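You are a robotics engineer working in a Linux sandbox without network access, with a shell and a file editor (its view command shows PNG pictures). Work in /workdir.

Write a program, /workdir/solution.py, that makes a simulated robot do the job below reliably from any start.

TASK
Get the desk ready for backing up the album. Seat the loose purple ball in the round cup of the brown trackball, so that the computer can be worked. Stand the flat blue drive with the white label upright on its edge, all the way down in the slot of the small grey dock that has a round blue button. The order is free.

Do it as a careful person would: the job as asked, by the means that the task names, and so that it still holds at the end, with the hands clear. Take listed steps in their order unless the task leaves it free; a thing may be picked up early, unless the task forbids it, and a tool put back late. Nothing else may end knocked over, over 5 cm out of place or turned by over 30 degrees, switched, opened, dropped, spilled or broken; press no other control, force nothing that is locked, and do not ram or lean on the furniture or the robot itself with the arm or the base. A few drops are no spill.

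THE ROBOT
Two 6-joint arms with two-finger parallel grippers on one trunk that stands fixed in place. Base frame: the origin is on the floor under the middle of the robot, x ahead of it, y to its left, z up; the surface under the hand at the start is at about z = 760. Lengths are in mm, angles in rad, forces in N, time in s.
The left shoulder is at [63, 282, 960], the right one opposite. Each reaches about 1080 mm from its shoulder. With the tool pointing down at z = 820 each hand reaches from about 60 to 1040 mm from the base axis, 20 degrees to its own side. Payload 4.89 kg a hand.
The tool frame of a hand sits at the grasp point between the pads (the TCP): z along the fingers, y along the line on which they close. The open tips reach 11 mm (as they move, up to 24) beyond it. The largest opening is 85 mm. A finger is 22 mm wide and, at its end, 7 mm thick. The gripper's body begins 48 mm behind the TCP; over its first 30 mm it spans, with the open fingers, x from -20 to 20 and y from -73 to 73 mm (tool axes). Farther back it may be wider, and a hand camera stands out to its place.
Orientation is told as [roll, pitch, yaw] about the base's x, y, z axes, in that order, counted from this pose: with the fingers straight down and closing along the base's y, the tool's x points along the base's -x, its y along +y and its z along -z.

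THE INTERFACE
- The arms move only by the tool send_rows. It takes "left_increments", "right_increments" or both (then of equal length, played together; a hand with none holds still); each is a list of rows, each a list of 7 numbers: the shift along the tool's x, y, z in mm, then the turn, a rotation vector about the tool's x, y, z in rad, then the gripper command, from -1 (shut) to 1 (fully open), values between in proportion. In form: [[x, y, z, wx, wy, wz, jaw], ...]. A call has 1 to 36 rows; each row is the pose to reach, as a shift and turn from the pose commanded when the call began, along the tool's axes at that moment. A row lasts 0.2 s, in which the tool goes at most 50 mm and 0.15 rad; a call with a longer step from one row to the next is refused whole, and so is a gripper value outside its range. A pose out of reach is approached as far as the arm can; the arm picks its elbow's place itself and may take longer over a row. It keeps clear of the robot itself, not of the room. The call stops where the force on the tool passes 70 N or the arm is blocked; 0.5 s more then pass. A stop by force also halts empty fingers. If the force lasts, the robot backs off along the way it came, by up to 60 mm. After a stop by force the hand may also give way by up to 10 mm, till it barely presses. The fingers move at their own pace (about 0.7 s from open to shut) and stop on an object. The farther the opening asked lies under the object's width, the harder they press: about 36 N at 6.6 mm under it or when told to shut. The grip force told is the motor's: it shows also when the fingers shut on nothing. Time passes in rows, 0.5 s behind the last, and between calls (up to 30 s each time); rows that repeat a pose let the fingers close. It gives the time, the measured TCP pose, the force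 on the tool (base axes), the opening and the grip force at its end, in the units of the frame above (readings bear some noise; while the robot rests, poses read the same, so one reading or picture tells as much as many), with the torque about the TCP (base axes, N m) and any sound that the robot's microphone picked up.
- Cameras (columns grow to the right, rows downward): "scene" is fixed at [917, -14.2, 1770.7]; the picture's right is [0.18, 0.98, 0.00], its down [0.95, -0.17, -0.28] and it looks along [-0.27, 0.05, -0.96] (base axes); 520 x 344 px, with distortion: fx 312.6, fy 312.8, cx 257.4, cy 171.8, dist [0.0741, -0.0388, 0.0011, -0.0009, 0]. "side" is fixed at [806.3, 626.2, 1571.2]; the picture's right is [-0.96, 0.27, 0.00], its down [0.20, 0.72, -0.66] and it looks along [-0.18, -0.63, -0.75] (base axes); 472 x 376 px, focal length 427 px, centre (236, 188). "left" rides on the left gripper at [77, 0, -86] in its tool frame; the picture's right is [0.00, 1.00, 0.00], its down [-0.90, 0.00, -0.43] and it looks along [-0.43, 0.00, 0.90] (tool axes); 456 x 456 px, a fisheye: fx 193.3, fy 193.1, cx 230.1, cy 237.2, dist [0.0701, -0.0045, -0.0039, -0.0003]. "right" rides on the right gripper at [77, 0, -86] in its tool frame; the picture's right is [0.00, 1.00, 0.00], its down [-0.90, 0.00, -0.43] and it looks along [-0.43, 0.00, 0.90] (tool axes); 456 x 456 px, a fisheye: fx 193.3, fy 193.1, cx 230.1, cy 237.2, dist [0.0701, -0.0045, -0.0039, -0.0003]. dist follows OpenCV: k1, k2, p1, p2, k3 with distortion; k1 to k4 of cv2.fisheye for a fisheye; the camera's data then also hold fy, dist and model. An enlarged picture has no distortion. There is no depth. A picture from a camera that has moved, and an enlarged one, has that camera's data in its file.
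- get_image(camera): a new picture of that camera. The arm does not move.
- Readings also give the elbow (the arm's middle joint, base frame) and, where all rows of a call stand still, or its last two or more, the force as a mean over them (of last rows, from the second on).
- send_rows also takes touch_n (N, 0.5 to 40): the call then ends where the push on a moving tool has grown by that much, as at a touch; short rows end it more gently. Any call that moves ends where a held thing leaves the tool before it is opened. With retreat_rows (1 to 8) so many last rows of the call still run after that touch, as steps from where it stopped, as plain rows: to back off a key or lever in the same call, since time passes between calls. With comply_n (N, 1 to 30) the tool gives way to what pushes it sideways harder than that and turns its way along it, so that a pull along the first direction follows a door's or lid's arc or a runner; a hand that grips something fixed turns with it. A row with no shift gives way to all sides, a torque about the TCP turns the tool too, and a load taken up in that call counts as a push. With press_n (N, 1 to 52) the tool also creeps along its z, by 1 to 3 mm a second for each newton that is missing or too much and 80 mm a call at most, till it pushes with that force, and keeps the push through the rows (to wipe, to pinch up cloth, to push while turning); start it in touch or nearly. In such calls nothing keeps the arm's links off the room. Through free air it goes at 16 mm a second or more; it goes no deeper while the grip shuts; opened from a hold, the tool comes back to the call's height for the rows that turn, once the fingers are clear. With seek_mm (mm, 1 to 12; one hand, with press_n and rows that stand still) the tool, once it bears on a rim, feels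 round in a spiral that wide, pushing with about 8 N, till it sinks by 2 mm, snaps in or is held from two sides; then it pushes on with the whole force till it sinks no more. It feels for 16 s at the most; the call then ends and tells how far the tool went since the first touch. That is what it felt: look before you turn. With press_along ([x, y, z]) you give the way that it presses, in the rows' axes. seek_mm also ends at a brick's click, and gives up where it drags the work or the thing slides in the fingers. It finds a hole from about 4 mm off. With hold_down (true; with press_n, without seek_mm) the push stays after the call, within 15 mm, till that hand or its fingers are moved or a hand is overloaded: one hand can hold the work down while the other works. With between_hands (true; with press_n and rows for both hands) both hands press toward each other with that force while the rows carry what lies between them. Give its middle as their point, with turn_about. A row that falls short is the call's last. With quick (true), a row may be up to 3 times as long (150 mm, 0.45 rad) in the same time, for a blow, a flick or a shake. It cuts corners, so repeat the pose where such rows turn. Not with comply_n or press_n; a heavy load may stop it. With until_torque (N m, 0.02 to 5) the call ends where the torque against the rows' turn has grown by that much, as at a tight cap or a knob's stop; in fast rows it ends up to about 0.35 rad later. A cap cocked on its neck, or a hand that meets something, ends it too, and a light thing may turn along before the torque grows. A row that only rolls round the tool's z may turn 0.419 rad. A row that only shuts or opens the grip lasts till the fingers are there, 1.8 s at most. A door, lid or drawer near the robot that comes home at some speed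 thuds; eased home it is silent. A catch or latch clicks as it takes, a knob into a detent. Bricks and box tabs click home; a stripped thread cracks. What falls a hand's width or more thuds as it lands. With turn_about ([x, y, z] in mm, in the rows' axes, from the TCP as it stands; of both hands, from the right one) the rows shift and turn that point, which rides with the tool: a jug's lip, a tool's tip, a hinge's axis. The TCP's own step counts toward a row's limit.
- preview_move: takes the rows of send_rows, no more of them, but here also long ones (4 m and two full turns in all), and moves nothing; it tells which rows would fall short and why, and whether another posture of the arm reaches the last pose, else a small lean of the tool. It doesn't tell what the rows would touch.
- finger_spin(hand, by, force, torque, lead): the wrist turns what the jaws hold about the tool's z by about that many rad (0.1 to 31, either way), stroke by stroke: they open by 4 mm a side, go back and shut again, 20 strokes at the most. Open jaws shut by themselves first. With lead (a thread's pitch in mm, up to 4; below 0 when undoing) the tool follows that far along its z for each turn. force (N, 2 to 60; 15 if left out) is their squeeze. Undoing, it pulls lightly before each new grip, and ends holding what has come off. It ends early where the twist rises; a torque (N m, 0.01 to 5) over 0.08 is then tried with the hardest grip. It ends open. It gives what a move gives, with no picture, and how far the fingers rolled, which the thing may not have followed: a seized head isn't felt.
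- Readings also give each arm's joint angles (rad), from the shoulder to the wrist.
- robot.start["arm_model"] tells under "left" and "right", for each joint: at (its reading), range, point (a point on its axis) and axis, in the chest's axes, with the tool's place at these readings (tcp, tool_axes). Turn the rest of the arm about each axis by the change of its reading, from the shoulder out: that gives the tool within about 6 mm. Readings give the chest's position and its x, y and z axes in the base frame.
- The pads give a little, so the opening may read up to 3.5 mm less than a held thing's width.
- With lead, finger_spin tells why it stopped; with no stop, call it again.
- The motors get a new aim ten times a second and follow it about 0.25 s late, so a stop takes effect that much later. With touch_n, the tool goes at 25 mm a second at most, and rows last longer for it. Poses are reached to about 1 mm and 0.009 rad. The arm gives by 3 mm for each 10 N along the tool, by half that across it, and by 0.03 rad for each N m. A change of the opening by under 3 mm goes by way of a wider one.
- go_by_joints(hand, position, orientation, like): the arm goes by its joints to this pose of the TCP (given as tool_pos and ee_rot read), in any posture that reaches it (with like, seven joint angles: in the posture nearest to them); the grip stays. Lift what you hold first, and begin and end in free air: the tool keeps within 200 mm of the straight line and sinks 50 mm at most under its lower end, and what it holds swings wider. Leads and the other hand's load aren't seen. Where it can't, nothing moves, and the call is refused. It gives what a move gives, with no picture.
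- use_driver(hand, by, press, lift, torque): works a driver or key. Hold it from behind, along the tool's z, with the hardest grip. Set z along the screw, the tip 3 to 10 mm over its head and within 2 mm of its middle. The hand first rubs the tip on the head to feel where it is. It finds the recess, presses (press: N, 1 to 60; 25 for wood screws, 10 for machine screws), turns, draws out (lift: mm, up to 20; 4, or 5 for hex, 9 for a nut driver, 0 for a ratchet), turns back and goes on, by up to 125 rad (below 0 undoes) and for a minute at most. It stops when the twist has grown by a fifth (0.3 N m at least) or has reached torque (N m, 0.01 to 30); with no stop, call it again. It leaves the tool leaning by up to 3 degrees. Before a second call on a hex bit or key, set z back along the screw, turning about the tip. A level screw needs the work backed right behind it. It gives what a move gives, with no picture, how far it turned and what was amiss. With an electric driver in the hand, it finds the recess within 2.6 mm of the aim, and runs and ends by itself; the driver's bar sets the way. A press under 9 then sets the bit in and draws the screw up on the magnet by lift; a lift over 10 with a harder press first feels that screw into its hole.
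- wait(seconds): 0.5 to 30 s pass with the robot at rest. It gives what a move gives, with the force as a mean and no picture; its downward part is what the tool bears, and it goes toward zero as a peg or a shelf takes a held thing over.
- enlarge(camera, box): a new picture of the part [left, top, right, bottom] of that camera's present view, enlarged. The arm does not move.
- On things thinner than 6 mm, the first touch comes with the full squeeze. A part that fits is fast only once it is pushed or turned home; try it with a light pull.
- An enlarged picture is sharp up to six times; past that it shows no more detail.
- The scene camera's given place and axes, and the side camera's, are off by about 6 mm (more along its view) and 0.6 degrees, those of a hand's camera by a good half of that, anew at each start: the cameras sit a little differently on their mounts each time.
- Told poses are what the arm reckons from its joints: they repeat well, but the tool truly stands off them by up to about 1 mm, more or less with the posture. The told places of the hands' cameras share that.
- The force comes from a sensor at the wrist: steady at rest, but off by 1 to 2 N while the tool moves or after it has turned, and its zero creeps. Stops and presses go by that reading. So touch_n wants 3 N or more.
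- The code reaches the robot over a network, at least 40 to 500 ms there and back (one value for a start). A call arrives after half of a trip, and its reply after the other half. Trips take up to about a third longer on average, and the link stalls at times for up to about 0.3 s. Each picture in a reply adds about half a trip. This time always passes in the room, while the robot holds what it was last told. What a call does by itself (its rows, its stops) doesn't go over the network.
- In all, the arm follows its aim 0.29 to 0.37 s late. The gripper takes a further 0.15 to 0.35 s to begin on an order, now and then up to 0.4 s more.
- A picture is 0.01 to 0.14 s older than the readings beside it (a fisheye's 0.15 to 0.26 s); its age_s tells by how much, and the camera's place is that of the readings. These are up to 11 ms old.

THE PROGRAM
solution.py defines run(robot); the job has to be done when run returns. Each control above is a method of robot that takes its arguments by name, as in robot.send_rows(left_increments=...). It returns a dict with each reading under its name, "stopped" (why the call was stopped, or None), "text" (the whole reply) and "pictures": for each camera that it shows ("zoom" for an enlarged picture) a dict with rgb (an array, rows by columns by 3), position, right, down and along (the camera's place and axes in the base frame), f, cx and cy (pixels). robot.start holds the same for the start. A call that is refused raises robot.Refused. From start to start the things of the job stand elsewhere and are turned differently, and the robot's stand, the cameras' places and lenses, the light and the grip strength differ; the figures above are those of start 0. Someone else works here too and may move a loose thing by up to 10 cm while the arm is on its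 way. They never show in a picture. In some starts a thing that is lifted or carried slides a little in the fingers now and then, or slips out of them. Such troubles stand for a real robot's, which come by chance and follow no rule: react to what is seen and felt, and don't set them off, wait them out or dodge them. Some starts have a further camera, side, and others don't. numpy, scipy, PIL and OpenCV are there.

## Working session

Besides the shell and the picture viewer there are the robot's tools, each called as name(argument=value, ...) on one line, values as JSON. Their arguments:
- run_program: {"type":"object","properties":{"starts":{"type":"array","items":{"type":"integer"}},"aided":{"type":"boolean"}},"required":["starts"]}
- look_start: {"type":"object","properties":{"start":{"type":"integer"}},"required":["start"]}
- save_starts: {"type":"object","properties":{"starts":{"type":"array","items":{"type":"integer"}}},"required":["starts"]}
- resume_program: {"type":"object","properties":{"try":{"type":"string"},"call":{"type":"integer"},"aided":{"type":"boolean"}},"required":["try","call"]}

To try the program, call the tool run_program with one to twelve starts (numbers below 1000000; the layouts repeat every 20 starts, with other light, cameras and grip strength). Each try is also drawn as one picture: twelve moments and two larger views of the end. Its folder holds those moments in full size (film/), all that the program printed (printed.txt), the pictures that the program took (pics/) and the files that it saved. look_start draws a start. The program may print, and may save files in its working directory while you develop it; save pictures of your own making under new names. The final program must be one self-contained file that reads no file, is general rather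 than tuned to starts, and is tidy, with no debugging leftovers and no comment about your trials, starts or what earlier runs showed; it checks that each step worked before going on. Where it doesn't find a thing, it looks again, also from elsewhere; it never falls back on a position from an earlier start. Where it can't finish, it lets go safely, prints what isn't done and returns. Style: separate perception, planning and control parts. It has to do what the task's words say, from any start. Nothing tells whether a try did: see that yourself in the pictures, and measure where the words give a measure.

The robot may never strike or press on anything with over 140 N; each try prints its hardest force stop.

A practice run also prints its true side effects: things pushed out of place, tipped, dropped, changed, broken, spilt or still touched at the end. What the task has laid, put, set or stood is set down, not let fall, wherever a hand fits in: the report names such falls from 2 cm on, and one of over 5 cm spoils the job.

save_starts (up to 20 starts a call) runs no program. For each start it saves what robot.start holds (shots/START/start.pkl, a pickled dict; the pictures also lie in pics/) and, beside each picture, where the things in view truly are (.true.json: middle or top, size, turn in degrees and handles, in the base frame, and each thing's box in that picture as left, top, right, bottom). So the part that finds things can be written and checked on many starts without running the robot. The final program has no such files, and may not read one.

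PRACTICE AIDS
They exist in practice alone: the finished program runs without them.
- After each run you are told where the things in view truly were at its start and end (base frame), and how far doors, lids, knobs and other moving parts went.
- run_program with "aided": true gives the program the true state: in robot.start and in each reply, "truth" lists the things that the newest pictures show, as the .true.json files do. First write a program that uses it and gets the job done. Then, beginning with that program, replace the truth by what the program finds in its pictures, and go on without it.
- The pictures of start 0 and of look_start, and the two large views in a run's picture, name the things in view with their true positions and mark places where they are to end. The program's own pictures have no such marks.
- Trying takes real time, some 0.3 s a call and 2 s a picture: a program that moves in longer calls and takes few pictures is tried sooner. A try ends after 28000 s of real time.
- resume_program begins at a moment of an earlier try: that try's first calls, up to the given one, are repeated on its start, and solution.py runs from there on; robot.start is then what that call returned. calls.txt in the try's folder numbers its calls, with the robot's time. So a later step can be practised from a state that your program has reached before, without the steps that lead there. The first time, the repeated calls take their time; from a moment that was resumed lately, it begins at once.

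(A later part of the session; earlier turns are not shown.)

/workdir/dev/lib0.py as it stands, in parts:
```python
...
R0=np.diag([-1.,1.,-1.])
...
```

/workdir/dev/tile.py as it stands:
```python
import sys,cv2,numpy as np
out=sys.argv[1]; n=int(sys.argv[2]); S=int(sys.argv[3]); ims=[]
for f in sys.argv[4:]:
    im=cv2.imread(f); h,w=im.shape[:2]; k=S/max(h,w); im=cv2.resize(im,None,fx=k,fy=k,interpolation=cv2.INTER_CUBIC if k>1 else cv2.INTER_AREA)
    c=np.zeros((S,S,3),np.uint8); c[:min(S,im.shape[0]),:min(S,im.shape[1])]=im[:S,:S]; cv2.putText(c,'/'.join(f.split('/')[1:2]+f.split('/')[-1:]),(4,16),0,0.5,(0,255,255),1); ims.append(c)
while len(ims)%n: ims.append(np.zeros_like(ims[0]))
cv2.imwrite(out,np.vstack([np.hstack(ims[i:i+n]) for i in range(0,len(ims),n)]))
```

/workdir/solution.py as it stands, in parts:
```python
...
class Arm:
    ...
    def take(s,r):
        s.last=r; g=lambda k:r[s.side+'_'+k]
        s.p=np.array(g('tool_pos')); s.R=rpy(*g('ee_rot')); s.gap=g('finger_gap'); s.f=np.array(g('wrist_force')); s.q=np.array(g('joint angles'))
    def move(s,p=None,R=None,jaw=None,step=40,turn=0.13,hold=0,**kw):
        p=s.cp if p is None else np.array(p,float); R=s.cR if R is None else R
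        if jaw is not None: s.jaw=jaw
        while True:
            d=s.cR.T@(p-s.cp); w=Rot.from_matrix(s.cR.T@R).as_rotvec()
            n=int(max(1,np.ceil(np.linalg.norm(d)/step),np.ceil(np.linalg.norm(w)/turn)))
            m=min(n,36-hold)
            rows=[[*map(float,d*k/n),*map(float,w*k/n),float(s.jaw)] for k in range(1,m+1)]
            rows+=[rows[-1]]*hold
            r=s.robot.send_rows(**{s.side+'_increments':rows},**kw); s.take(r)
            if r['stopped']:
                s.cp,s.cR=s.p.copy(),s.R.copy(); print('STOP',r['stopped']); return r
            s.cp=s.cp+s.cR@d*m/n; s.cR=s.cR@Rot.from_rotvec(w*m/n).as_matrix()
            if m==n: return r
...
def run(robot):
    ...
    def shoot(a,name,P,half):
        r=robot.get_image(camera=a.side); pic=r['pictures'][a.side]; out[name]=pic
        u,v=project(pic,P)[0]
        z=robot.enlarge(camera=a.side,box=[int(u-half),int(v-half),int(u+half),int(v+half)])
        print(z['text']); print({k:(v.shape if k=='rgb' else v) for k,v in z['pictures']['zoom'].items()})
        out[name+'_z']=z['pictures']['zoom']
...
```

View /workdir/dev/t.png

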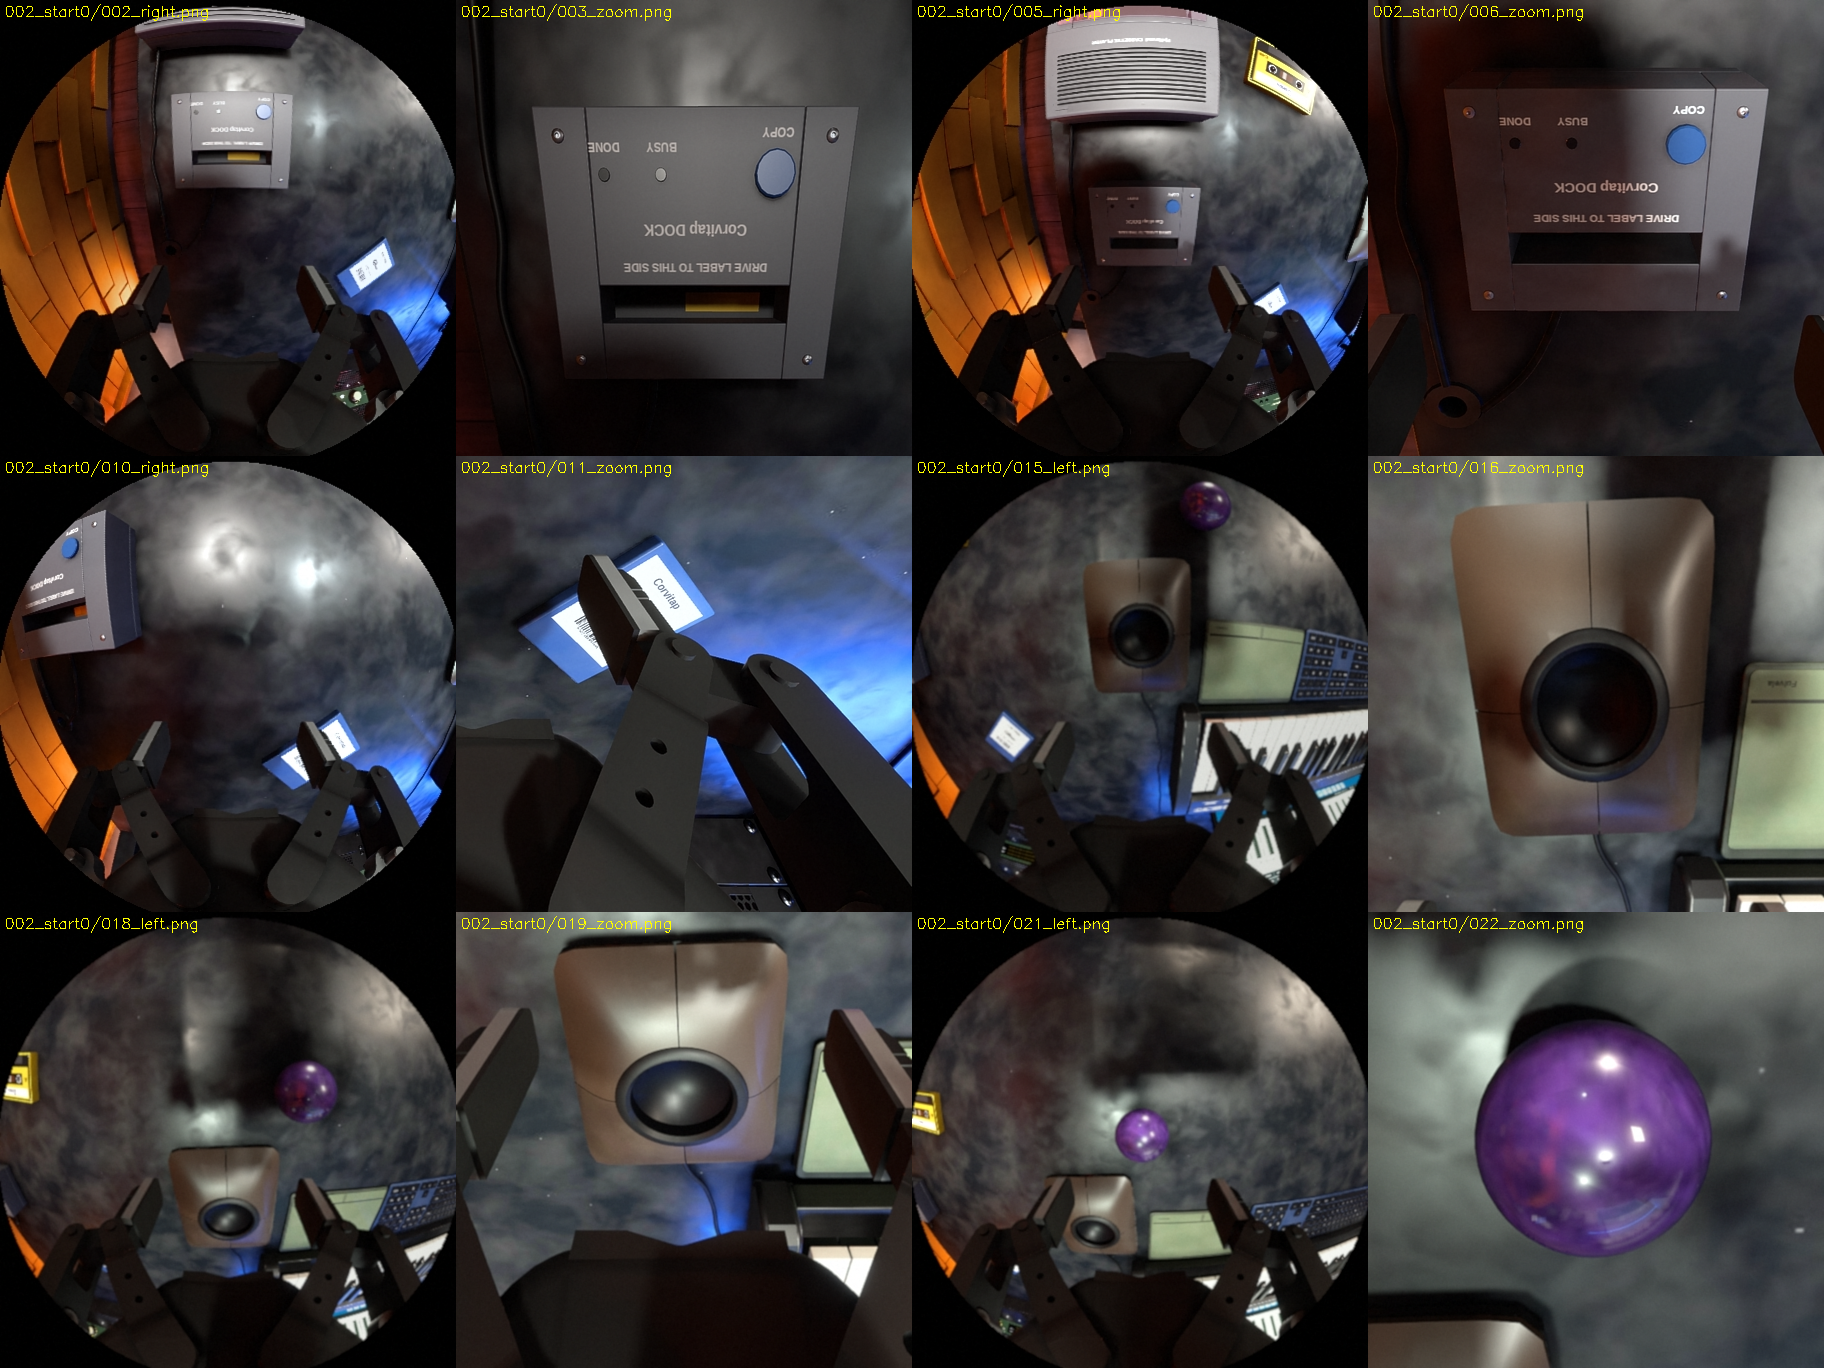

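```bash
cd /workdir; cat > dev/kin.py <<'E'
import numpy as np
from scipy.spatial.transform import Rotation as Rot
UP=np.array([0.,0.,1.])
def unit(v): return v/np.linalg.norm(v,axis=-1,keepdims=True)
def turn(axis,a): return Rot.from_rotvec(np.asarray(axis,float)*a).as_matrix()
def wrap(a): return (a+np.pi)%(2*np.pi)-np.pi
class Kin:
    def __init__(s,start,side):
        m=start['arm_model'][side]; C=np.array(start['chest axes']).T; o=np.array(start['chest position'])
        s.at=np.array(m['at']); s.lim=np.array(m['range']); s.pt=np.array(m['point'])@C.T+o; s.ax=np.array(m['axis'])@C.T
        s.tcp=C@m['tcp']+o; s.R=C@np.array(m['tool_axes']).T
    def fk(s,q):
        R,t=np.eye(3),np.zeros(3); pts=[];axs=[]
        for p,a,d in zip(s.pt,s.ax,q-s.at):
            pts.append(R@p+t); axs.append(R@a)
            Q=turn(a,d); t=t+R@(p-Q@p); R=R@Q
        return R@s.tcp+t,R@s.R,np.array(pts),np.array(axs)
if __name__=='__main__':
    import pickle
    np.set_printoptions(precision=3,suppress=True)
    for st in (0,7):
      d=pickle.load(open(f'shots/{st}/start.pkl','rb'))
      for side in('left','right'):
        k=Kin(d,side); print(side,k.fk(np.array(d[side+'_joint angles']))[0],d[side+'_tool_pos'])
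        p,R,pts,axs=k.fk(np.array([0,0,0,np.pi/2,np.pi/2,np.pi/2,0])); print(p,R,pts,axs,sep='\n')
    d=pickle.load(open(f'shots/0/start.pkl','rb'))
    print(Kin(d,'right').fk(np.array([0.237,1.255,0.,0.37,1.627,1.571,0.239]))[0])
E
python3 dev/kin.py
```

```text
left [ 529.007  297.272 1079.793] [529.3, 297.7, 1079.6]
[ 552.002  285.999 1142.93 ]
[[-1.  0. -0.]
 [ 0.  1. -0.]
 [ 0. -0. -1.]]
[[  60.084  420.088  960.   ]
 [  60.063  282.044  960.   ]
 [  60.063  282.044  960.   ]
 [  60.062  413.112 1385.009]
 [ 452.017  413.041 1385.008]
 [ 452.077  285.998 1385.008]
 [ 552.03   285.969 1285.03 ]]
[[ 0.  0. -1.]
 [ 0.  1.  0.]
 [ 0.  0.  0.]
 [ 0.  1.  0.]
 [-0. -1. -0.]
 [ 1. -0. -0.]
 [ 0.  0.  1.]]
right [ 665.432 -246.419 1015.361] [665.2, -247.0, 1015.8]
[ 551.908 -286.042 1142.916]
[[-1.  0. -0.]
 [ 0.  1. -0.]
 [ 0. -0. -1.]]
[[  59.916 -419.912  960.   ]
 [  59.975 -281.931  960.   ]
 [  59.975 -281.931  960.   ]
 [  59.856 -412.886 1384.99 ]
 [ 451.888 -412.951 1385.033]
 [ 451.94  -285.993 1385.033]
 [ 551.928 -286.066 1285.016]]
[[ 0.  0.  1.]
 [ 0.  1.  0.]
 [ 0.  0.  0.]
 [ 0.  1. -0.]
 [-0. -1. -0.]
 [-1.  0.  0.]
 [-0. -0. -1.]]
left [ 642.692  456.9   1056.297] [642.3, 457.1, 1056.4]
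[ 552.142  285.905 1143.036]
[[-1.  0. -0.]
 [ 0.  1. -0.]
 [ 0. -0. -1.]]
[[  60.184  419.988  960.1  ]
 [  60.127  282.031  960.1  ]
 [  60.127  282.031  960.1  ]
 [  60.217  412.983 1385.069]
 [ 452.185  412.974 1385.084]
 [ 452.19   285.87  1385.084]
 [ 552.173  285.883 1285.036]]
[[ 0.  0. -1.]
 [ 0.  1.  0.]
 [ 0.  0.  0.]
 [ 0.  1. -0.]
 [-0. -1.  0.]
 [ 1. -0.  0.]
 [ 0.  0.  1.]]
right [ 535.962 -166.349 1034.154] [535.5, -165.9, 1034.0]
[ 552.06  -286.171 1142.973]
[[-1.  0. -0.]
 [ 0.  1.  0.]
 [ 0.  0. -1.]]
[[  60.016 -420.012  960.1  ]
 [  60.033 -282.056  960.1  ]
 [  60.033 -282.056  960.1  ]
 [  60.076 -413.044 1385.106]
 [ 452.069 -413.08  1385.043]
 [ 452.067 -286.135 1385.043]
 [ 552.068 -286.105 1284.973]]
[[ 0.  0.  1.]
 [ 0.  1.  0.]
 [ 0.  0.  0.]
 [ 0.  1. -0.]
 [-0. -1. -0.]
 [-1.  0.  0.]
 [-0.  0. -1.]]
[899.426 -79.553 828.939]
```

```bash
cd /workdir; cat > dev/kin.py <<'E'
import numpy as np
from scipy.spatial.transform import Rotation as Rot
UP=np.array([0.,0.,1.]); R0=np.diag([-1.,1.,-1.])
def unit(v): return v/np.linalg.norm(v,axis=-1,keepdims=True)
def turn(axis,a): return Rot.from_rotvec(np.asarray(axis,float)*a).as_matrix()
def wrap(a): return (a+np.pi)%(2*np.pi)-np.pi
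class Kin:
    def __init__(s,side):
        s.sg=1 if side=='right' else -1; s.base=np.array([60,-420*s.sg,960.]); s.off=134*s.sg
    def ik(s,p,R):
        W=p-242*R[:,2]; d=W-s.base; r2=d[0]**2+d[1]**2-s.off**2
        psi=np.arctan2(d[1],d[0])-np.arctan2(s.off,np.sqrt(r2))
        M=turn(UP,-psi)@R@R0
        phi,rho,gam=np.arctan2(M[0,2],M[2,2]),-np.arcsin(M[1,2]),np.arctan2(M[1,0],M[1,1])
        x,z=np.sqrt(r2)-100*np.cos(phi),d[2]+100*np.sin(phi)
        D=np.hypot(x,z); c=(D*D-425**2-392**2)/(2*425*392)
        return 817-D,phi,rho,gam
def grasp(c,u,s,a,cam_up_sign=1):
    z=np.sin(a)*u-np.cos(a)*UP; x=cam_up_sign*(np.cos(a)*u+np.sin(a)*UP)
    R=np.stack([x,np.cross(z,x),z],1)
    return c+s*u-10*z,R
if __name__=='__main__':
    import json,glob
    for st in range(20):
        t=[t for f in glob.glob(f'shots/{st}/pics/*.true.json') for t in json.load(open(f))['things'] if t['name']=='backup drive'][0]
        c=np.array(t['centre']); y=np.radians(t['yaw']); u=np.array([np.sin(y),-np.cos(y),0])
        line=f"{st:2d} {c} u={np.degrees(np.arctan2(u[1],u[0])):5.0f} "
        for side in('right','left'):
            k=Kin(side)
            line+=side+' '+' '.join(f"{k.ik(*grasp(c,u,-np.sign(a)*25,np.radians(a)))[0]:5.0f}" for a in(-55,-45,-25,0,25,45,55))+' | '
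        print(line)
E
python3 dev/kin.py
```

```text
 0 [975.  14. 765.] u=  -48 right  -199  -176  -137   -89   -58   -51   -53 | left  -331  -291  -207   -77    38    83    90 | 
 1 [966.  85. 765.] u= -180 right    36    32    -6  -113  -240  -323  -361 | left   122   117    75   -42  -177  -264  -304 | 
 2 [906.  10. 765.] u= -112 right   114   108    70   -24  -134  -206  -242 | left   -60   -50   -32   -15   -15   -26   -35 | 
 3 [972.  19. 765.] u=   10 right  -355  -315  -226   -88    32    76    83 | left  -311  -274  -194   -72    30    65    67 | 
 4 [875. -29. 765.] u=   -2 right  -231  -192  -108    21   130   168   171 | left  -259  -220  -136    -6   104   143   146 | 
 5 [965. -66. 765.] u= -121 right    98    92    52   -47  -162  -237  -273 | left  -118  -112  -104  -103  -118  -137  -151 | 
 6 [793.  23. 765.] u=  -18 right  -134  -100   -31    69   147   170   168 | left  -180  -139   -50    92   216   260   266 | 
 7 [821.  -3. 765.] u=  -98 right   167   161   131    58   -31   -92  -124 | left   -67   -44    -2    55    95   108   110 | 
 8 [835.  67. 765.] u=  -85 right    89    85    63    10   -60  -109  -135 | left   -82   -54    -1    74   132   155   161 | 
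 9 [910. -24. 765.] u=   22 right  -287  -246  -156   -13   112   160   167 | left  -234  -200  -132   -34    43    68    67 | 
10 [986.  65. 765.] u=  176 right    23    20   -17  -121  -245  -327  -365 | left   101    95    51   -67  -205  -293  -333 | 
11 [853. -51. 765.] u=  -31 right  -131   -99   -36    51   116   135   132 | left  -272  -231  -140     2   128   176   183 | 
12 [934.  -9. 765.] u=  140 right    18    20     6   -41  -108  -159  -187 | left   128   121    73   -49  -188  -276  -316 | 
13 [ 985. -109.  765.] u=   69 right  -240  -208  -145   -52    27    60    66 | left  -134  -130  -129  -142  -169  -192  -205 | 
14 [944.  11. 765.] u= -102 right    54    48    17   -59  -150  -211  -242 | left  -133  -116   -87   -50   -28   -24   -26 | 
15 [752.  19. 765.] u=   77 right  -103   -68     2   106   195   232   238 | left   161   163   156   126    78    40    19 | 
16 [863.   6. 765.] u=   18 right  -256  -215  -126    16   139   185   191 | left  -191  -156   -84    22   106   133   132 | 
17 [ 961. -135.  765.] u= -126 right   127   121    81   -20  -136  -213  -249 | left  -142  -137  -131  -134  -153  -174  -188 | 
18 [973. -53. 765.] u=   63 right  -276  -241  -169   -60    35    73    79 | left  -137  -126  -112  -104  -112  -124  -132 | 
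19 [783.  38. 765.] u=   35 right  -204  -164   -73    70   196   243   250 | left   -51   -22    34   108   160   173   169 | 
```

```bash
cd /workdir; cat > dev/lib1.py <<'E'
import numpy as np, cv2, pickle, time
from scipy.spatial.transform import Rotation as Rot
np.set_printoptions(precision=3,suppress=True,linewidth=200)
UP=np.array([0.,0.,1.]); R0=np.diag([-1.,1.,-1.])
def rpy(r,p,y): return Rot.from_euler('xyz',[r,p,y]).as_matrix()@R0
def turn(axis,a): return Rot.from_rotvec(np.asarray(axis,float)*a).as_matrix()
class Arm:
    def __init__(s,robot,side):
        s.robot,s.side=robot,side; s.take(robot.start); s.jaw=1. if s.gap>80 else -1.
        s.sg=1 if side=='right' else -1; s.base=np.array([60,-420*s.sg,960.]); s.off=134*s.sg
    def take(s,r):
        s.last=r; g=lambda k:r[s.side+'_'+k]
        s.p=np.array(g('tool_pos')); s.R=rpy(*g('ee_rot')); s.gap=g('finger_gap'); s.f=np.array(g('wrist_force')); s.q=np.array(g('joint angles')); s.ff=g('finger_force'); s.tq=np.array(g('ft_torque'))
    def ang(s,p,R):
        W=p-242*R[:,2]; d=W-s.base; r2=d[0]**2+d[1]**2-s.off**2
        psi=np.arctan2(d[1],d[0])-np.arctan2(s.off,np.sqrt(r2)); M=turn(UP,-psi)@R@R0
        return np.array([psi,np.arctan2(M[0,2],M[2,2]),-np.arcsin(M[1,2]),np.arctan2(M[1,0],M[1,1])])
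    def ori(s,a): return turn(UP,a[0])@Rot.from_euler('YXZ',a[1:]).as_matrix()@R0
    def play(s,poses,hold=0,**kw):
        while poses:
            part,poses=poses[:36-hold],poses[36-hold:]
            rows=[[*map(float,s.R.T@(p-s.p)),*map(float,Rot.from_matrix(s.R.T@R).as_rotvec()),float(s.jaw)] for p,R in part]
            rows+=[rows[-1]]*hold
            r=s.robot.send_rows(**{s.side+'_increments':rows},**kw); s.take(r)
            if r['stopped']: print('STOP',r['stopped']); break
        return r
    def move(s,p=None,R=None,jaw=None,step=35,turn=0.1,hold=0,**kw):
        p=s.p if p is None else np.array(p,float); R=s.R if R is None else R
        if jaw is not None: s.jaw=jaw
        a,b=s.ang(s.p,s.R),s.ang(p,R)
        n=int(max(1,np.ceil(np.linalg.norm(p-s.p)/step),np.ceil(np.linalg.norm(b-a)/turn)))
        s.goal=p,R
        return s.play([(s.p+(p-s.p)*k/n,s.ori(a+(b-a)*k/n)) for k in range(1,n+1)],hold,**kw)
    def grip(s,jaw):
        s.jaw=jaw; r=s.robot.send_rows(**{s.side+'_increments':[[0,0,0,0,0,0,jaw]]}); s.take(r); return r
    def rep(s,tag=''):
        p,R=s.goal
        print(tag,s.side,'t',s.last['time'],'p',s.p,'err',np.round(s.p-p,1),np.round(Rot.from_matrix(s.R@R.T).as_rotvec(),4),'f',s.f,'tq',s.tq,'gap',s.gap,s.ff,'q7',s.q[6], [l for l in s.last['text'].split('\n') if not l.startswith(('left','right','chest','time'))])
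def truth(robot,name,r=None):
    for t in (r or robot.start)['truth']:
        if t['name']==name: return t
def save(name,o): pickle.dump(o,open(name+'.pkl','wb'))
def project(pic,P):
    d=np.atleast_2d(P)-pic['position']; x,y,z=d@pic['right'],d@pic['down'],d@pic['along']
    if pic.get('model')=='fisheye':
        r=np.hypot(x,y)+1e-9; t=np.arctan2(r,z); k=pic['dist']; td=t*(1+k[0]*t**2+k[1]*t**4+k[2]*t**6+k[3]*t**8)
        a,b=x/r*td,y/r*td
    else:
        a,b=x/z,y/z
        if 'dist' in pic:
            k=pic['dist']; r2=a*a+b*b; c=1+k[0]*r2+k[1]*r2**2+k[4]*r2**3
            a,b=a*c+2*k[2]*a*b+k[3]*(r2+2*a*a),b*c+k[2]*(r2+2*b*b)+2*k[3]*a*b
    return np.stack([pic['cx']+pic['f']*a,pic['cy']+pic.get('fy',pic['f'])*b],-1)
def zoom(robot,cam,P,half,pic=None):
    r=robot.get_image(camera=cam); pic=r['pictures'][cam]
    u,v=project(pic,P)[0]; h,w=pic['rgb'].shape[:2]; u=np.clip(u,half,w-half); v=np.clip(v,half,h-half)
    return robot.enlarge(camera=cam,box=[int(u-half),int(v-half),int(u+half),int(v+half)])
def toolR(u,a,sign=1):
    z=np.sin(a)*u-np.cos(a)*UP; x=sign*(np.cos(a)*u+np.sin(a)*UP)
    return np.stack([x,np.cross(z,x),z],1)
E
cat > dev/e2.py <<'E'
def run(robot):
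    L,R=Arm(robot,'left'),Arm(robot,'right')
    T=lambda n,r=None:truth(robot,n,r)
    bay=np.array(T('drive dock bay')['top']); d=T('backup drive'); c=np.array(d['centre']); y=np.radians(d['yaw']); u=np.array([np.sin(y),-np.cos(y),0]); cup=np.array(T('trackball cup')['top']); ball=np.array(T('trackball ball')['centre'])
    a=np.radians(45); G=toolR(u,a)
    corner=16.5*G[:,2]-11*G[:,0]
    tip=c-28*u; tip[2]=760
    p=tip-corner
    R.move(p+[0,0,110],G); R.rep('hover'); zoom(robot,'right',c,70); zoom(robot,'side',R.p-80*R.R[:,2],70); zoom(robot,'scene',R.p-80*R.R[:,2],70)
    R.move(p+[0,0,12],G,jaw=0.9); R.rep('low')
    R.move(p+[0,0,-10],G,step=3,touch_n=4); R.rep('touch')
    R.move(p+[0,0,1.2],G); R.rep('back');R.move(p+[0,0,1.2],G); R.rep('back')
    R.grip(-1); R.rep('shut'); zoom(robot,'right',c,100); r=zoom(robot,'side',R.p,40); print(T('backup drive',r))
    grip_R=R.R.T@np.stack([u,np.cross(UP,u),UP],1); grip_p=R.R.T@(np.array([c[0],c[1],764.75])-R.p)
    R.move(R.p+[0,0,130],G); R.rep('lift')
    D=np.stack([-UP,np.cross([-1,0,0],-UP),[-1,0,0]],1); I=D@grip_R.T
    at=lambda h:bay+[0,0,50+h]-I@grip_p
    R.move(at(60),I); R.rep('over'); R.move(at(45),I); R.rep('over'); r=zoom(robot,'right',bay+[0,0,70],110); print(T('backup drive',r)); zoom(robot,'side',bay+[0,0,70],60)
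    R.move(at(-4),I,step=4,touch_n=4); R.rep('in'); r=zoom(robot,'right',bay+[0,0,50],110); print(T('backup drive',r))
    R.move(at(-8),I,step=2,touch_n=15); R.rep('push'); r=robot.get_image(camera='right'); print(T('backup drive',r))
    R.move(R.p+[0,0,3],I,step=2,hold=3); R.rep('ease'); r=robot.get_image(camera='right'); print(T('backup drive',r))
    R.grip(1); R.rep('open'); R.move(R.p-60*I[:,2]); R.rep('back'); r=zoom(robot,'right',bay+[0,0,50],80); print(T('backup drive',r))
    R.move(R.p+[-50,0,120]); R.rep()
    B=rpy(0,0,0)
    L.move(ball+[0,0,100],B); L.rep(); p=np.array([ball[0],ball[1],787.5-5+20.4]); L.move(p,B); L.move(p,B); L.rep(); L.grip(-1); L.rep('shut'); r=zoom(robot,'left',ball,100); zoom(robot,'side',ball,40)
    L.move(p+[0,0,60],B); L.rep(); q=cup+[0,0,27.5+15.4]; L.move(q+[0,0,40],B); L.rep(); r=zoom(robot,'left',cup,100); print(T('trackball ball',r))
    L.move(q+[0,0,-5],B,step=3,touch_n=4); L.rep('touch');  r=zoom(robot,'left',cup,100); print(T('trackball ball',r)); zoom(robot,'side',cup+[0,0,30],32)
    L.grip(0.6); L.rep('open'); L.move(L.p+[0,0,80]); r=zoom(robot,'left',cup,80); print(T('trackball ball',r))
E
cat dev/lib1.py dev/e2.py > solution.py
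```

```text
(no output)
```

run_program(starts=[19], aided=true)

```text
start 19: the program ran to its end; ended at 62 s after 56 calls; force stops 0; side effects: none; picture: runs/003_start19/film.png
truly, at the start (base frame, mm): trackball ball middle [711.0, 396.0, 787.0], turned -119.0 degrees; trackball cup top [853.0, 255.0, 768.0], turned -90.0 degrees; backup drive middle [783.0, 38.0, 765.0], turned 125.0 degrees; drive dock bay top [866.0, -210.0, 773.0], turned -90.0 degrees; tape rewind key middle [508.0, -178.0, 810.0], slid to -0.0 (shut 0.0, open 3.0); tape play key middle [508.0, -222.0, 810.0], slid to -0.0 (shut 0.0, open 3.0); cassette lid middle [602.0, -222.0, 815.0], turned to 0.3 degrees (shut 0.0, open 100.0); tape eject key middle [551.0, -274.0, 815.0], turned to -0.0 degrees (shut 0.0, open 12.0); tape stop key middle [508.0, -266.0, 810.0], slid to -0.0 (shut 0.0, open 3.0); cassette player middle [612.0, -222.0, 787.0], turned -90.0 degrees; cassette middle [540.0, -30.0, 766.0], turned -83.0 degrees; cassette middle [660.0, -40.0, 766.0], turned -102.0 degrees; main click button middle [807.0, 283.0, 776.0], slid to -0.0 (shut 0.0, open 1.0); copy button middle [824.0, -182.0, 808.0], slid to -0.0 (shut 0.0, open 2.0); menu click button middle [810.0, 221.0, 776.0], slid to -0.0 (shut 0.0, open 1.0); keypad enter key middle [838.0, 512.0, 767.0], slid to -0.0 (shut 0.0, open 1.0)
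truly, at the end (base frame, mm): trackball ball middle [853.0, 255.0, 795.0], turned -119.0 degrees; trackball cup top [853.0, 255.0, 768.0], turned -90.0 degrees; backup drive middle [866.0, -209.0, 823.0], turned -90.0 degrees; drive dock bay top [866.0, -210.0, 773.0], turned -90.0 degrees; trackball middle [848.0, 252.0, 776.0], turned -88.0 degrees; main click button middle [807.0, 283.0, 776.0], slid to -0.0 (shut 0.0, open 1.0); menu click button middle [810.0, 221.0, 776.0], slid to -0.0 (shut 0.0, open 1.0); highest c key middle [1002.0, 344.0, 817.0], turned to -0.0 degrees (shut 0.0, open 3.0); treble b key middle [993.0, 365.0, 817.0], turned to -0.0 degrees (shut 0.0, open 3.0); trackpad click plate middle [886.0, 415.0, 768.0], slid to -0.0 (shut 0.0, open 1.0); treble a key middle [992.0, 389.0, 817.0], turned to -0.0 degrees (shut 0.0, open 3.0); trackpad middle [888.0, 415.0, 765.0], turned -90.0 degrees; copy button middle [824.0, -182.0, 808.0], slid to -0.0 (shut 0.0, open 2.0); treble g key middle [992.0, 413.0, 817.0], turned to -0.0 degrees (shut 0.0, open 3.0); treble a sharp key middle [1033.0, 376.0, 820.0], turned to -0.0 degrees (shut 0.0, open 3.0); treble f key middle [992.0, 437.0, 817.0], turned to -0.0 degrees (shut 0.0, open 3.0)
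truly, parts that move: tape rewind key slides from 0 (shut) to 3 (open) mm: -0 at the start, -0 to -0 on the way, -0 at the end; tape play key slides from 0 (shut) to 3 (open) mm: -0 at the start, -0 to -0 on the way, -0 at the end; cassette lid turns from 0 (shut) to 100 (open) degrees: 0.3 at the start, -0 to 0.3 on the way, 0.3 at the end; tape eject key turns from 0 (shut) to 12 (open) degrees: -0 at the start, -0 to -0 on the way, -0 at the end; tape stop key slides from 0 (shut) to 3 (open) mm: -0 at the start, -0 to -0 on the way, -0 at the end; main click button slides from 0 (shut) to 1 (open) mm: -0 at the start, -0 to -0 on the way, -0 at the end; copy button slides from 0 (shut) to 2 (open) mm: -0 at the start, -0 to -0 on the way, -0 at the end; menu click button slides from 0 (shut) to 1 (open) mm: -0 at the start, -0 to -0 on the way, -0 at the end
so far: 31 N']
{'name': 'backup drive', 'centre': [866.0, -209.0, 823.0], 'size': [70.0, 100.0, 10.0], 'yaw': -90.0, 'tilt': 90, 'foot_top_z': [773.0, 873.0]}
 right t 41.8 p [ 758.5 -208.1 1013.7] err [-0.5  0.4  0.3] [-0.     0.002 -0.   ] f [ 0.3 -0.1 -0.6] tq [-0.01 -0.02  0.  ] gap 85.0 0.1 q7 0.099 ['hardest press of base, trunk or arm so far: 31 N']
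 left t 44.0 p [710.7 395.7 887.2] err [-0.3 -0.3  0.2] [0.    0.004 0.   ] f [-0.2 -0.3  0.1] tq [ 0.03 -0.02 -0.01] gap 85.0 0.1 q7 -0.171 ['hardest press of base, trunk or arm so far: 31 N']
 left t 46.5 p [711.  396.2 802.5] err [ 0.   0.2 -0.4] [ 0.002 -0.005  0.   ] f [-0.3  0.   0.1] tq [-0.01 -0.01  0.01] gap 85.0 0.0 q7 -0.171 ['hardest press of base, trunk or arm so far: 31 N']
shut left t 48.7 p [711.  396.1 802.6] err [ 0.   0.1 -0.3] [ 0.002 -0.005  0.   ] f [-0.2  0.3  0. ] tq [-0.05 -0.01  0.  ] gap 54.9 28.8 q7 -0.171 ['hardest press of base, trunk or arm so far: 31 N']
 left t 51.0 p [710.5 396.2 863.5] err [-0.5  0.2  0.6] [-0.002  0.004  0.   ] f [ 0.1  0.3 -2. ] tq [-0.04  0.03  0.01] gap 54.9 28.7 q7 -0.171 ['hardest press of base, trunk or arm so far: 31 N']
 left t 53.0 p [853.1 254.2 851.2] err [ 0.1 -0.8  0.3] [0.    0.004 0.   ] f [ 0.   0.5 -0.9] tq [-0.1   0.02  0.  ] gap 54.9 29.0 q7 0.04 ['hardest press of base, trunk or arm so far: 31 N']
{'name': 'trackball ball', 'centre': [853.0, 255.0, 835.0], 'size': [55.0, 55.0, 55.0], 'yaw': -119.0, 'tilt': 1, 'foot_top_z': [808.0, 863.0]}
STOP stopped in row 16 (left hand): the force on the tool changed by as much as was asked; the commanded pose now lies on the row's line, as far along as the tool got
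touch left t 57.5 p [853.3 255.2 811.4] err [0.3 0.2 5.5] [ 0.    -0.003  0.   ] f [ 0.5 -0.3 -0.2] tq [0.03 0.05 0.02] gap 54.9 29.0 q7 0.038 ['hardest press of base, trunk or arm so far: 31 N', "stopped in row 16 (left hand): the force on the tool changed by as much as was asked; the commanded pose now lies on the row's line, as far along as the tool got"]
{'name': 'trackball ball', 'centre': [853.0, 255.0, 796.0], 'size': [55.0, 55.0, 55.0], 'yaw': -119.0, 'tilt': 0, 'foot_top_z': [768.0, 824.0]}
open left t 60.0 p [853.3 255.2 811.5] err [0.3 0.2 5.6] [ 0.    -0.005  0.   ] f [-0.1  0.1  0.2] tq [-0.02 -0.01  0.02] gap 68.9 0.2 q7 0.038 ['hardest press of base, trunk or arm so far: 31 N']
{'name': 'trackball ball', 'centre': [853.0, 255.0, 795.0], 'size': [55.0, 55.0, 55.0], 'yaw': -119.0, 'tilt': 2, 'foot_top_z': [766.0, 824.0]}
```

```bash
cd /workdir; cut -c1-260 runs/003_start19/printed.txt | head -32; python3 dev/tile.py dev/t.png 4 456 runs/003_start19/pics/*zoom.png
```

```text
hover right t 6.5 p [756.6  20.2 889.4] err [-0.3  0.5 -0. ] [-0.    -0.002 -0.002] f [-3.4 -4.3  7.8] tq [-0.02  0.31  0.16] gap 85.0 0.1 q7 2.951 []
low right t 10.1 p [757.2  19.7 792.1] err [ 0.3 -0.   0.7] [-0.001 -0.003 -0.   ] f [-3.  -4.3  7.8] tq [-0.03  0.35  0.15] gap 81.5 0.0 q7 2.95 []
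touch right t 12.5 p [758.2  20.4 776.3] err [1.3 0.7 6.9] [ 0.002 -0.005  0.   ] f [-0.4 -0.9  3.3] tq [0.   0.03 0.04] gap 81.5 1.0 q7 2.951 ['the right forearm leant on something, up to 31 N', 'hardest press of base, trunk or arm so far: 31 N']
back right t 13.5 p [756.5  20.1 777.8] err [-0.4  0.4 -2.8] [ 0.001 -0.001 -0.   ] f [-0.2  0.5  0.1] tq [-0.05 -0.03 -0.03] gap 81.5 0.1 q7 2.951 ['the right forearm leant on something, up to 31 N', 'hardest press of base, trunk or arm so far: 31 N']
back right t 14.4 p [756.3  19.6 778.2] err [-0.6 -0.1 -2.4] [-0.     0.004  0.002] f [-0.4  0.5 -0.5] tq [-0.01 -0.08 -0.05] gap 81.5 0.0 q7 2.95 ['the right forearm leant on something, up to 21 N', 'hardest press of base, trunk or arm so far: 31 N']
shut right t 16.6 p [756.5  18.6 779.6] err [-0.4 -1.1 -1. ] [-0.001  0.006  0.006] f [0.  0.8 2.4] tq [-0.03 -0.06 -0.03] gap 70.0 28.3 q7 2.944 ['the right forearm leant on something, up to 12 N', 'hardest press of base, trunk or arm so far: 31 N']
{'name': 'backup drive', 'centre': [783.0, 38.0, 765.0], 'size': [70.0, 100.0, 10.0], 'yaw': 125.0, 'tilt': 0, 'foot_top_z': [760.0, 770.0]}
lift right t 19.3 p [756.7  18.7 906.2] err [ 0.2  0.1 -3.4] [-0.     0.006 -0.006] f [-0.4  0.  -1.7] tq [ 0.03 -0.09 -0.02] gap 70.0 28.7 q7 2.955 ['the right forearm leant on something, up to 6 N', 'hardest press of base, trunk or arm so far: 31 N']
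over right t 25.9 p [ 851.9 -209.4  916.4] err [ 0.8 -0.1  0.6] [-0.001 -0.003  0.001] f [  5.2   6.1 -12.6] tq [-0.52 -0.65 -0.6 ] gap 70.0 28.5 q7 0.082 ['hardest press of base, trunk or arm so far: 31 N']
over right t 27.0 p [ 850.9 -209.4  900.7] err [-0.2 -0.1 -0.1] [0.    0.002 0.001] f [  5.5   5.7 -12.5] tq [-0.46 -0.59 -0.55] gap 70.0 28.7 q7 0.084 ['hardest press of base, trunk or arm so far: 31 N']
{'name': 'backup drive', 'centre': [866.0, -209.0, 868.0], 'size': [70.0, 100.0, 10.0], 'yaw': -90.0, 'tilt': 90, 'foot_top_z': [818.0, 918.0]}
STOP stopped in row 13 (right hand): the force on the tool changed by as much as was asked; the commanded pose now lies on the row's line, as far along as the tool got
in right t 31.7 p [ 851.4 -209.5  855.7] err [ 0.2 -0.2  3.9] [0.001 0.002 0.001] f [ 0.1  0.2 -0.1] tq [-0.01 -0.09 -0.02] gap 70.0 29.0 q7 0.084 ['hardest press of base, trunk or arm so far: 31 N', "stopped in row 13 (right hand): the force on the tool chang
{'name': 'backup drive', 'centre': [866.0, -209.0, 823.0], 'size': [70.0, 100.0, 10.0], 'yaw': -90.0, 'tilt': 90, 'foot_top_z': [773.0, 873.0]}
push right t 33.8 p [ 851.1 -209.4  855.3] err [-0.  -0.1  7.5] [ 0.001 -0.012  0.   ] f [-0.6 -0.5 13. ] tq [-0.02 -0.01  0.01] gap 70.0 28.8 q7 0.084 ['hardest press of base, trunk or arm so far: 31 N']
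{'name': 'backup drive', 'centre': [866.0, -209.0, 823.0], 'size': [70.0, 100.0, 10.0], 'yaw': -90.0, 'tilt': 90, 'foot_top_z': [773.0, 873.0]}
ease right t 35.8 p [ 851.3 -209.4  855.4] err [ 0.2  0.  -2.9] [-0.001 -0.007 -0.   ] f [1.7 0.2 7.6] tq [ 0.08 -0.21  0.  ] gap 70.0 28.4 q7 0.084 ['hardest press of base, trunk or arm so far: 31 N']
{'name': 'backup drive', 'centre': [866.0, -209.0, 823.0], 'size': [70.0, 100.0, 10.0], 'yaw': -90.0, 'tilt': 90, 'foot_top_z': [773.0, 873.0]}
open right t 38.0 p [ 851.2 -209.4  855.5] err [ 0.1  0.  -2.8] [-0.001 -0.007 -0.   ] f [ 0.3  0.1 -0.3] tq [ 0.01  0.02 -0.01] gap 85.0 0.0 q7 0.084 ['hardest press of base, trunk or arm so far: 31 N']
back right t 39.3 p [ 809.  -208.5  893.4] err [ 0.5  0.6 -4.3] [-0.002  0.016  0.001] f [ 0.5  0.  -0.4] tq [-0.02  0.05  0.  ] gap 85.0 0.0 q7 0.091 ['hardest press of base, trunk or arm so far: 31 N']
{'name': 'backup drive', 'centre': [866.0, -209.0, 823.0], 'size': [70.0, 100.0, 10.0], 'yaw': -90.0, 'tilt': 90, 'foot_top_z': [773.0, 873.0]}
 right t 41.8 p [ 758.5 -208.1 1013.7] err [-0.5  0.4  0.3] [-0.     0.002 -0.   ] f [ 0.3 -0.1 -0.6] tq [-0.01 -0.02  0.  ] gap 85.0 0.1 q7 0.099 ['hardest press of base, trunk or arm so far: 31 N']
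 left t 44.0 p [710.7 395.7 887.2] err [-0.3 -0.3  0.2] [0.    0.004 0.   ] f [-0.2 -0.3  0.1] tq [ 0.03 -0.02 -0.01] gap 85.0 0.1 q7 -0.171 ['hardest press of base, trunk or arm so far: 31 N']
 left t 46.5 p [711.  396.2 802.5] err [ 0.   0.2 -0.4] [ 0.002 -0.005  0.   ] f [-0.3  0.   0.1] tq [-0.01 -0.01  0.01] gap 85.0 0.0 q7 -0.171 ['hardest press of base, trunk or arm so far: 31 N']
shut left t 48.7 p [711.  396.1 802.6] err [ 0.   0.1 -0.3] [ 0.002 -0.005  0.   ] f [-0.2  0.3  0. ] tq [-0.05 -0.01  0.  ] gap 54.9 28.8 q7 -0.171 ['hardest press of base, trunk or arm so far: 31 N']
 left t 51.0 p [710.5 396.2 863.5] err [-0.5  0.2  0.6] [-0.002  0.004  0.   ] f [ 0.1  0.3 -2. ] tq [-0.04  0.03  0.01] gap 54.9 28.7 q7 -0.171 ['hardest press of base, trunk or arm so far: 31 N']
 left t 53.0 p [853.1 254.2 851.2] err [ 0.1 -0.8  0.3] [0.    0.004 0.   ] f [ 0.   0.5 -0.9] tq [-0.1   0.02  0.  ] gap 54.9 29.0 q7 0.04 ['hardest press of base, trunk or arm so far: 31 N']
{'name': 'trackball ball', 'centre': [853.0, 255.0, 835.0], 'size': [55.0, 55.0, 55.0], 'yaw': -119.0, 'tilt': 1, 'foot_top_z': [808.0, 863.0]}
STOP stopped in row 16 (left hand): the force on the tool changed by as much as was asked; the commanded pose now lies on the row's line, as far along as the tool got
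touch left t 57.5 p [853.3 255.2 811.4] err [0.3 0.2 5.5] [ 0.    -0.003  0.   ] f [ 0.5 -0.3 -0.2] tq [0.03 0.05 0.02] gap 54.9 29.0 q7 0.038 ['hardest press of base, trunk or arm so far: 31 N', "stopped in row 16 (left hand): the force on the tool changed by
{'name': 'trackball ball', 'centre': [853.0, 255.0, 796.0], 'size': [55.0, 55.0, 55.0], 'yaw': -119.0, 'tilt': 0, 'foot_top_z': [768.0, 824.0]}
open left t 60.0 p [853.3 255.2 811.5] err [0.3 0.2 5.6] [ 0.    -0.005  0.   ] f [-0.1  0.1  0.2] tq [-0.02 -0.01  0.02] gap 68.9 0.2 q7 0.038 ['hardest press of base, trunk or arm so far: 31 N']
```

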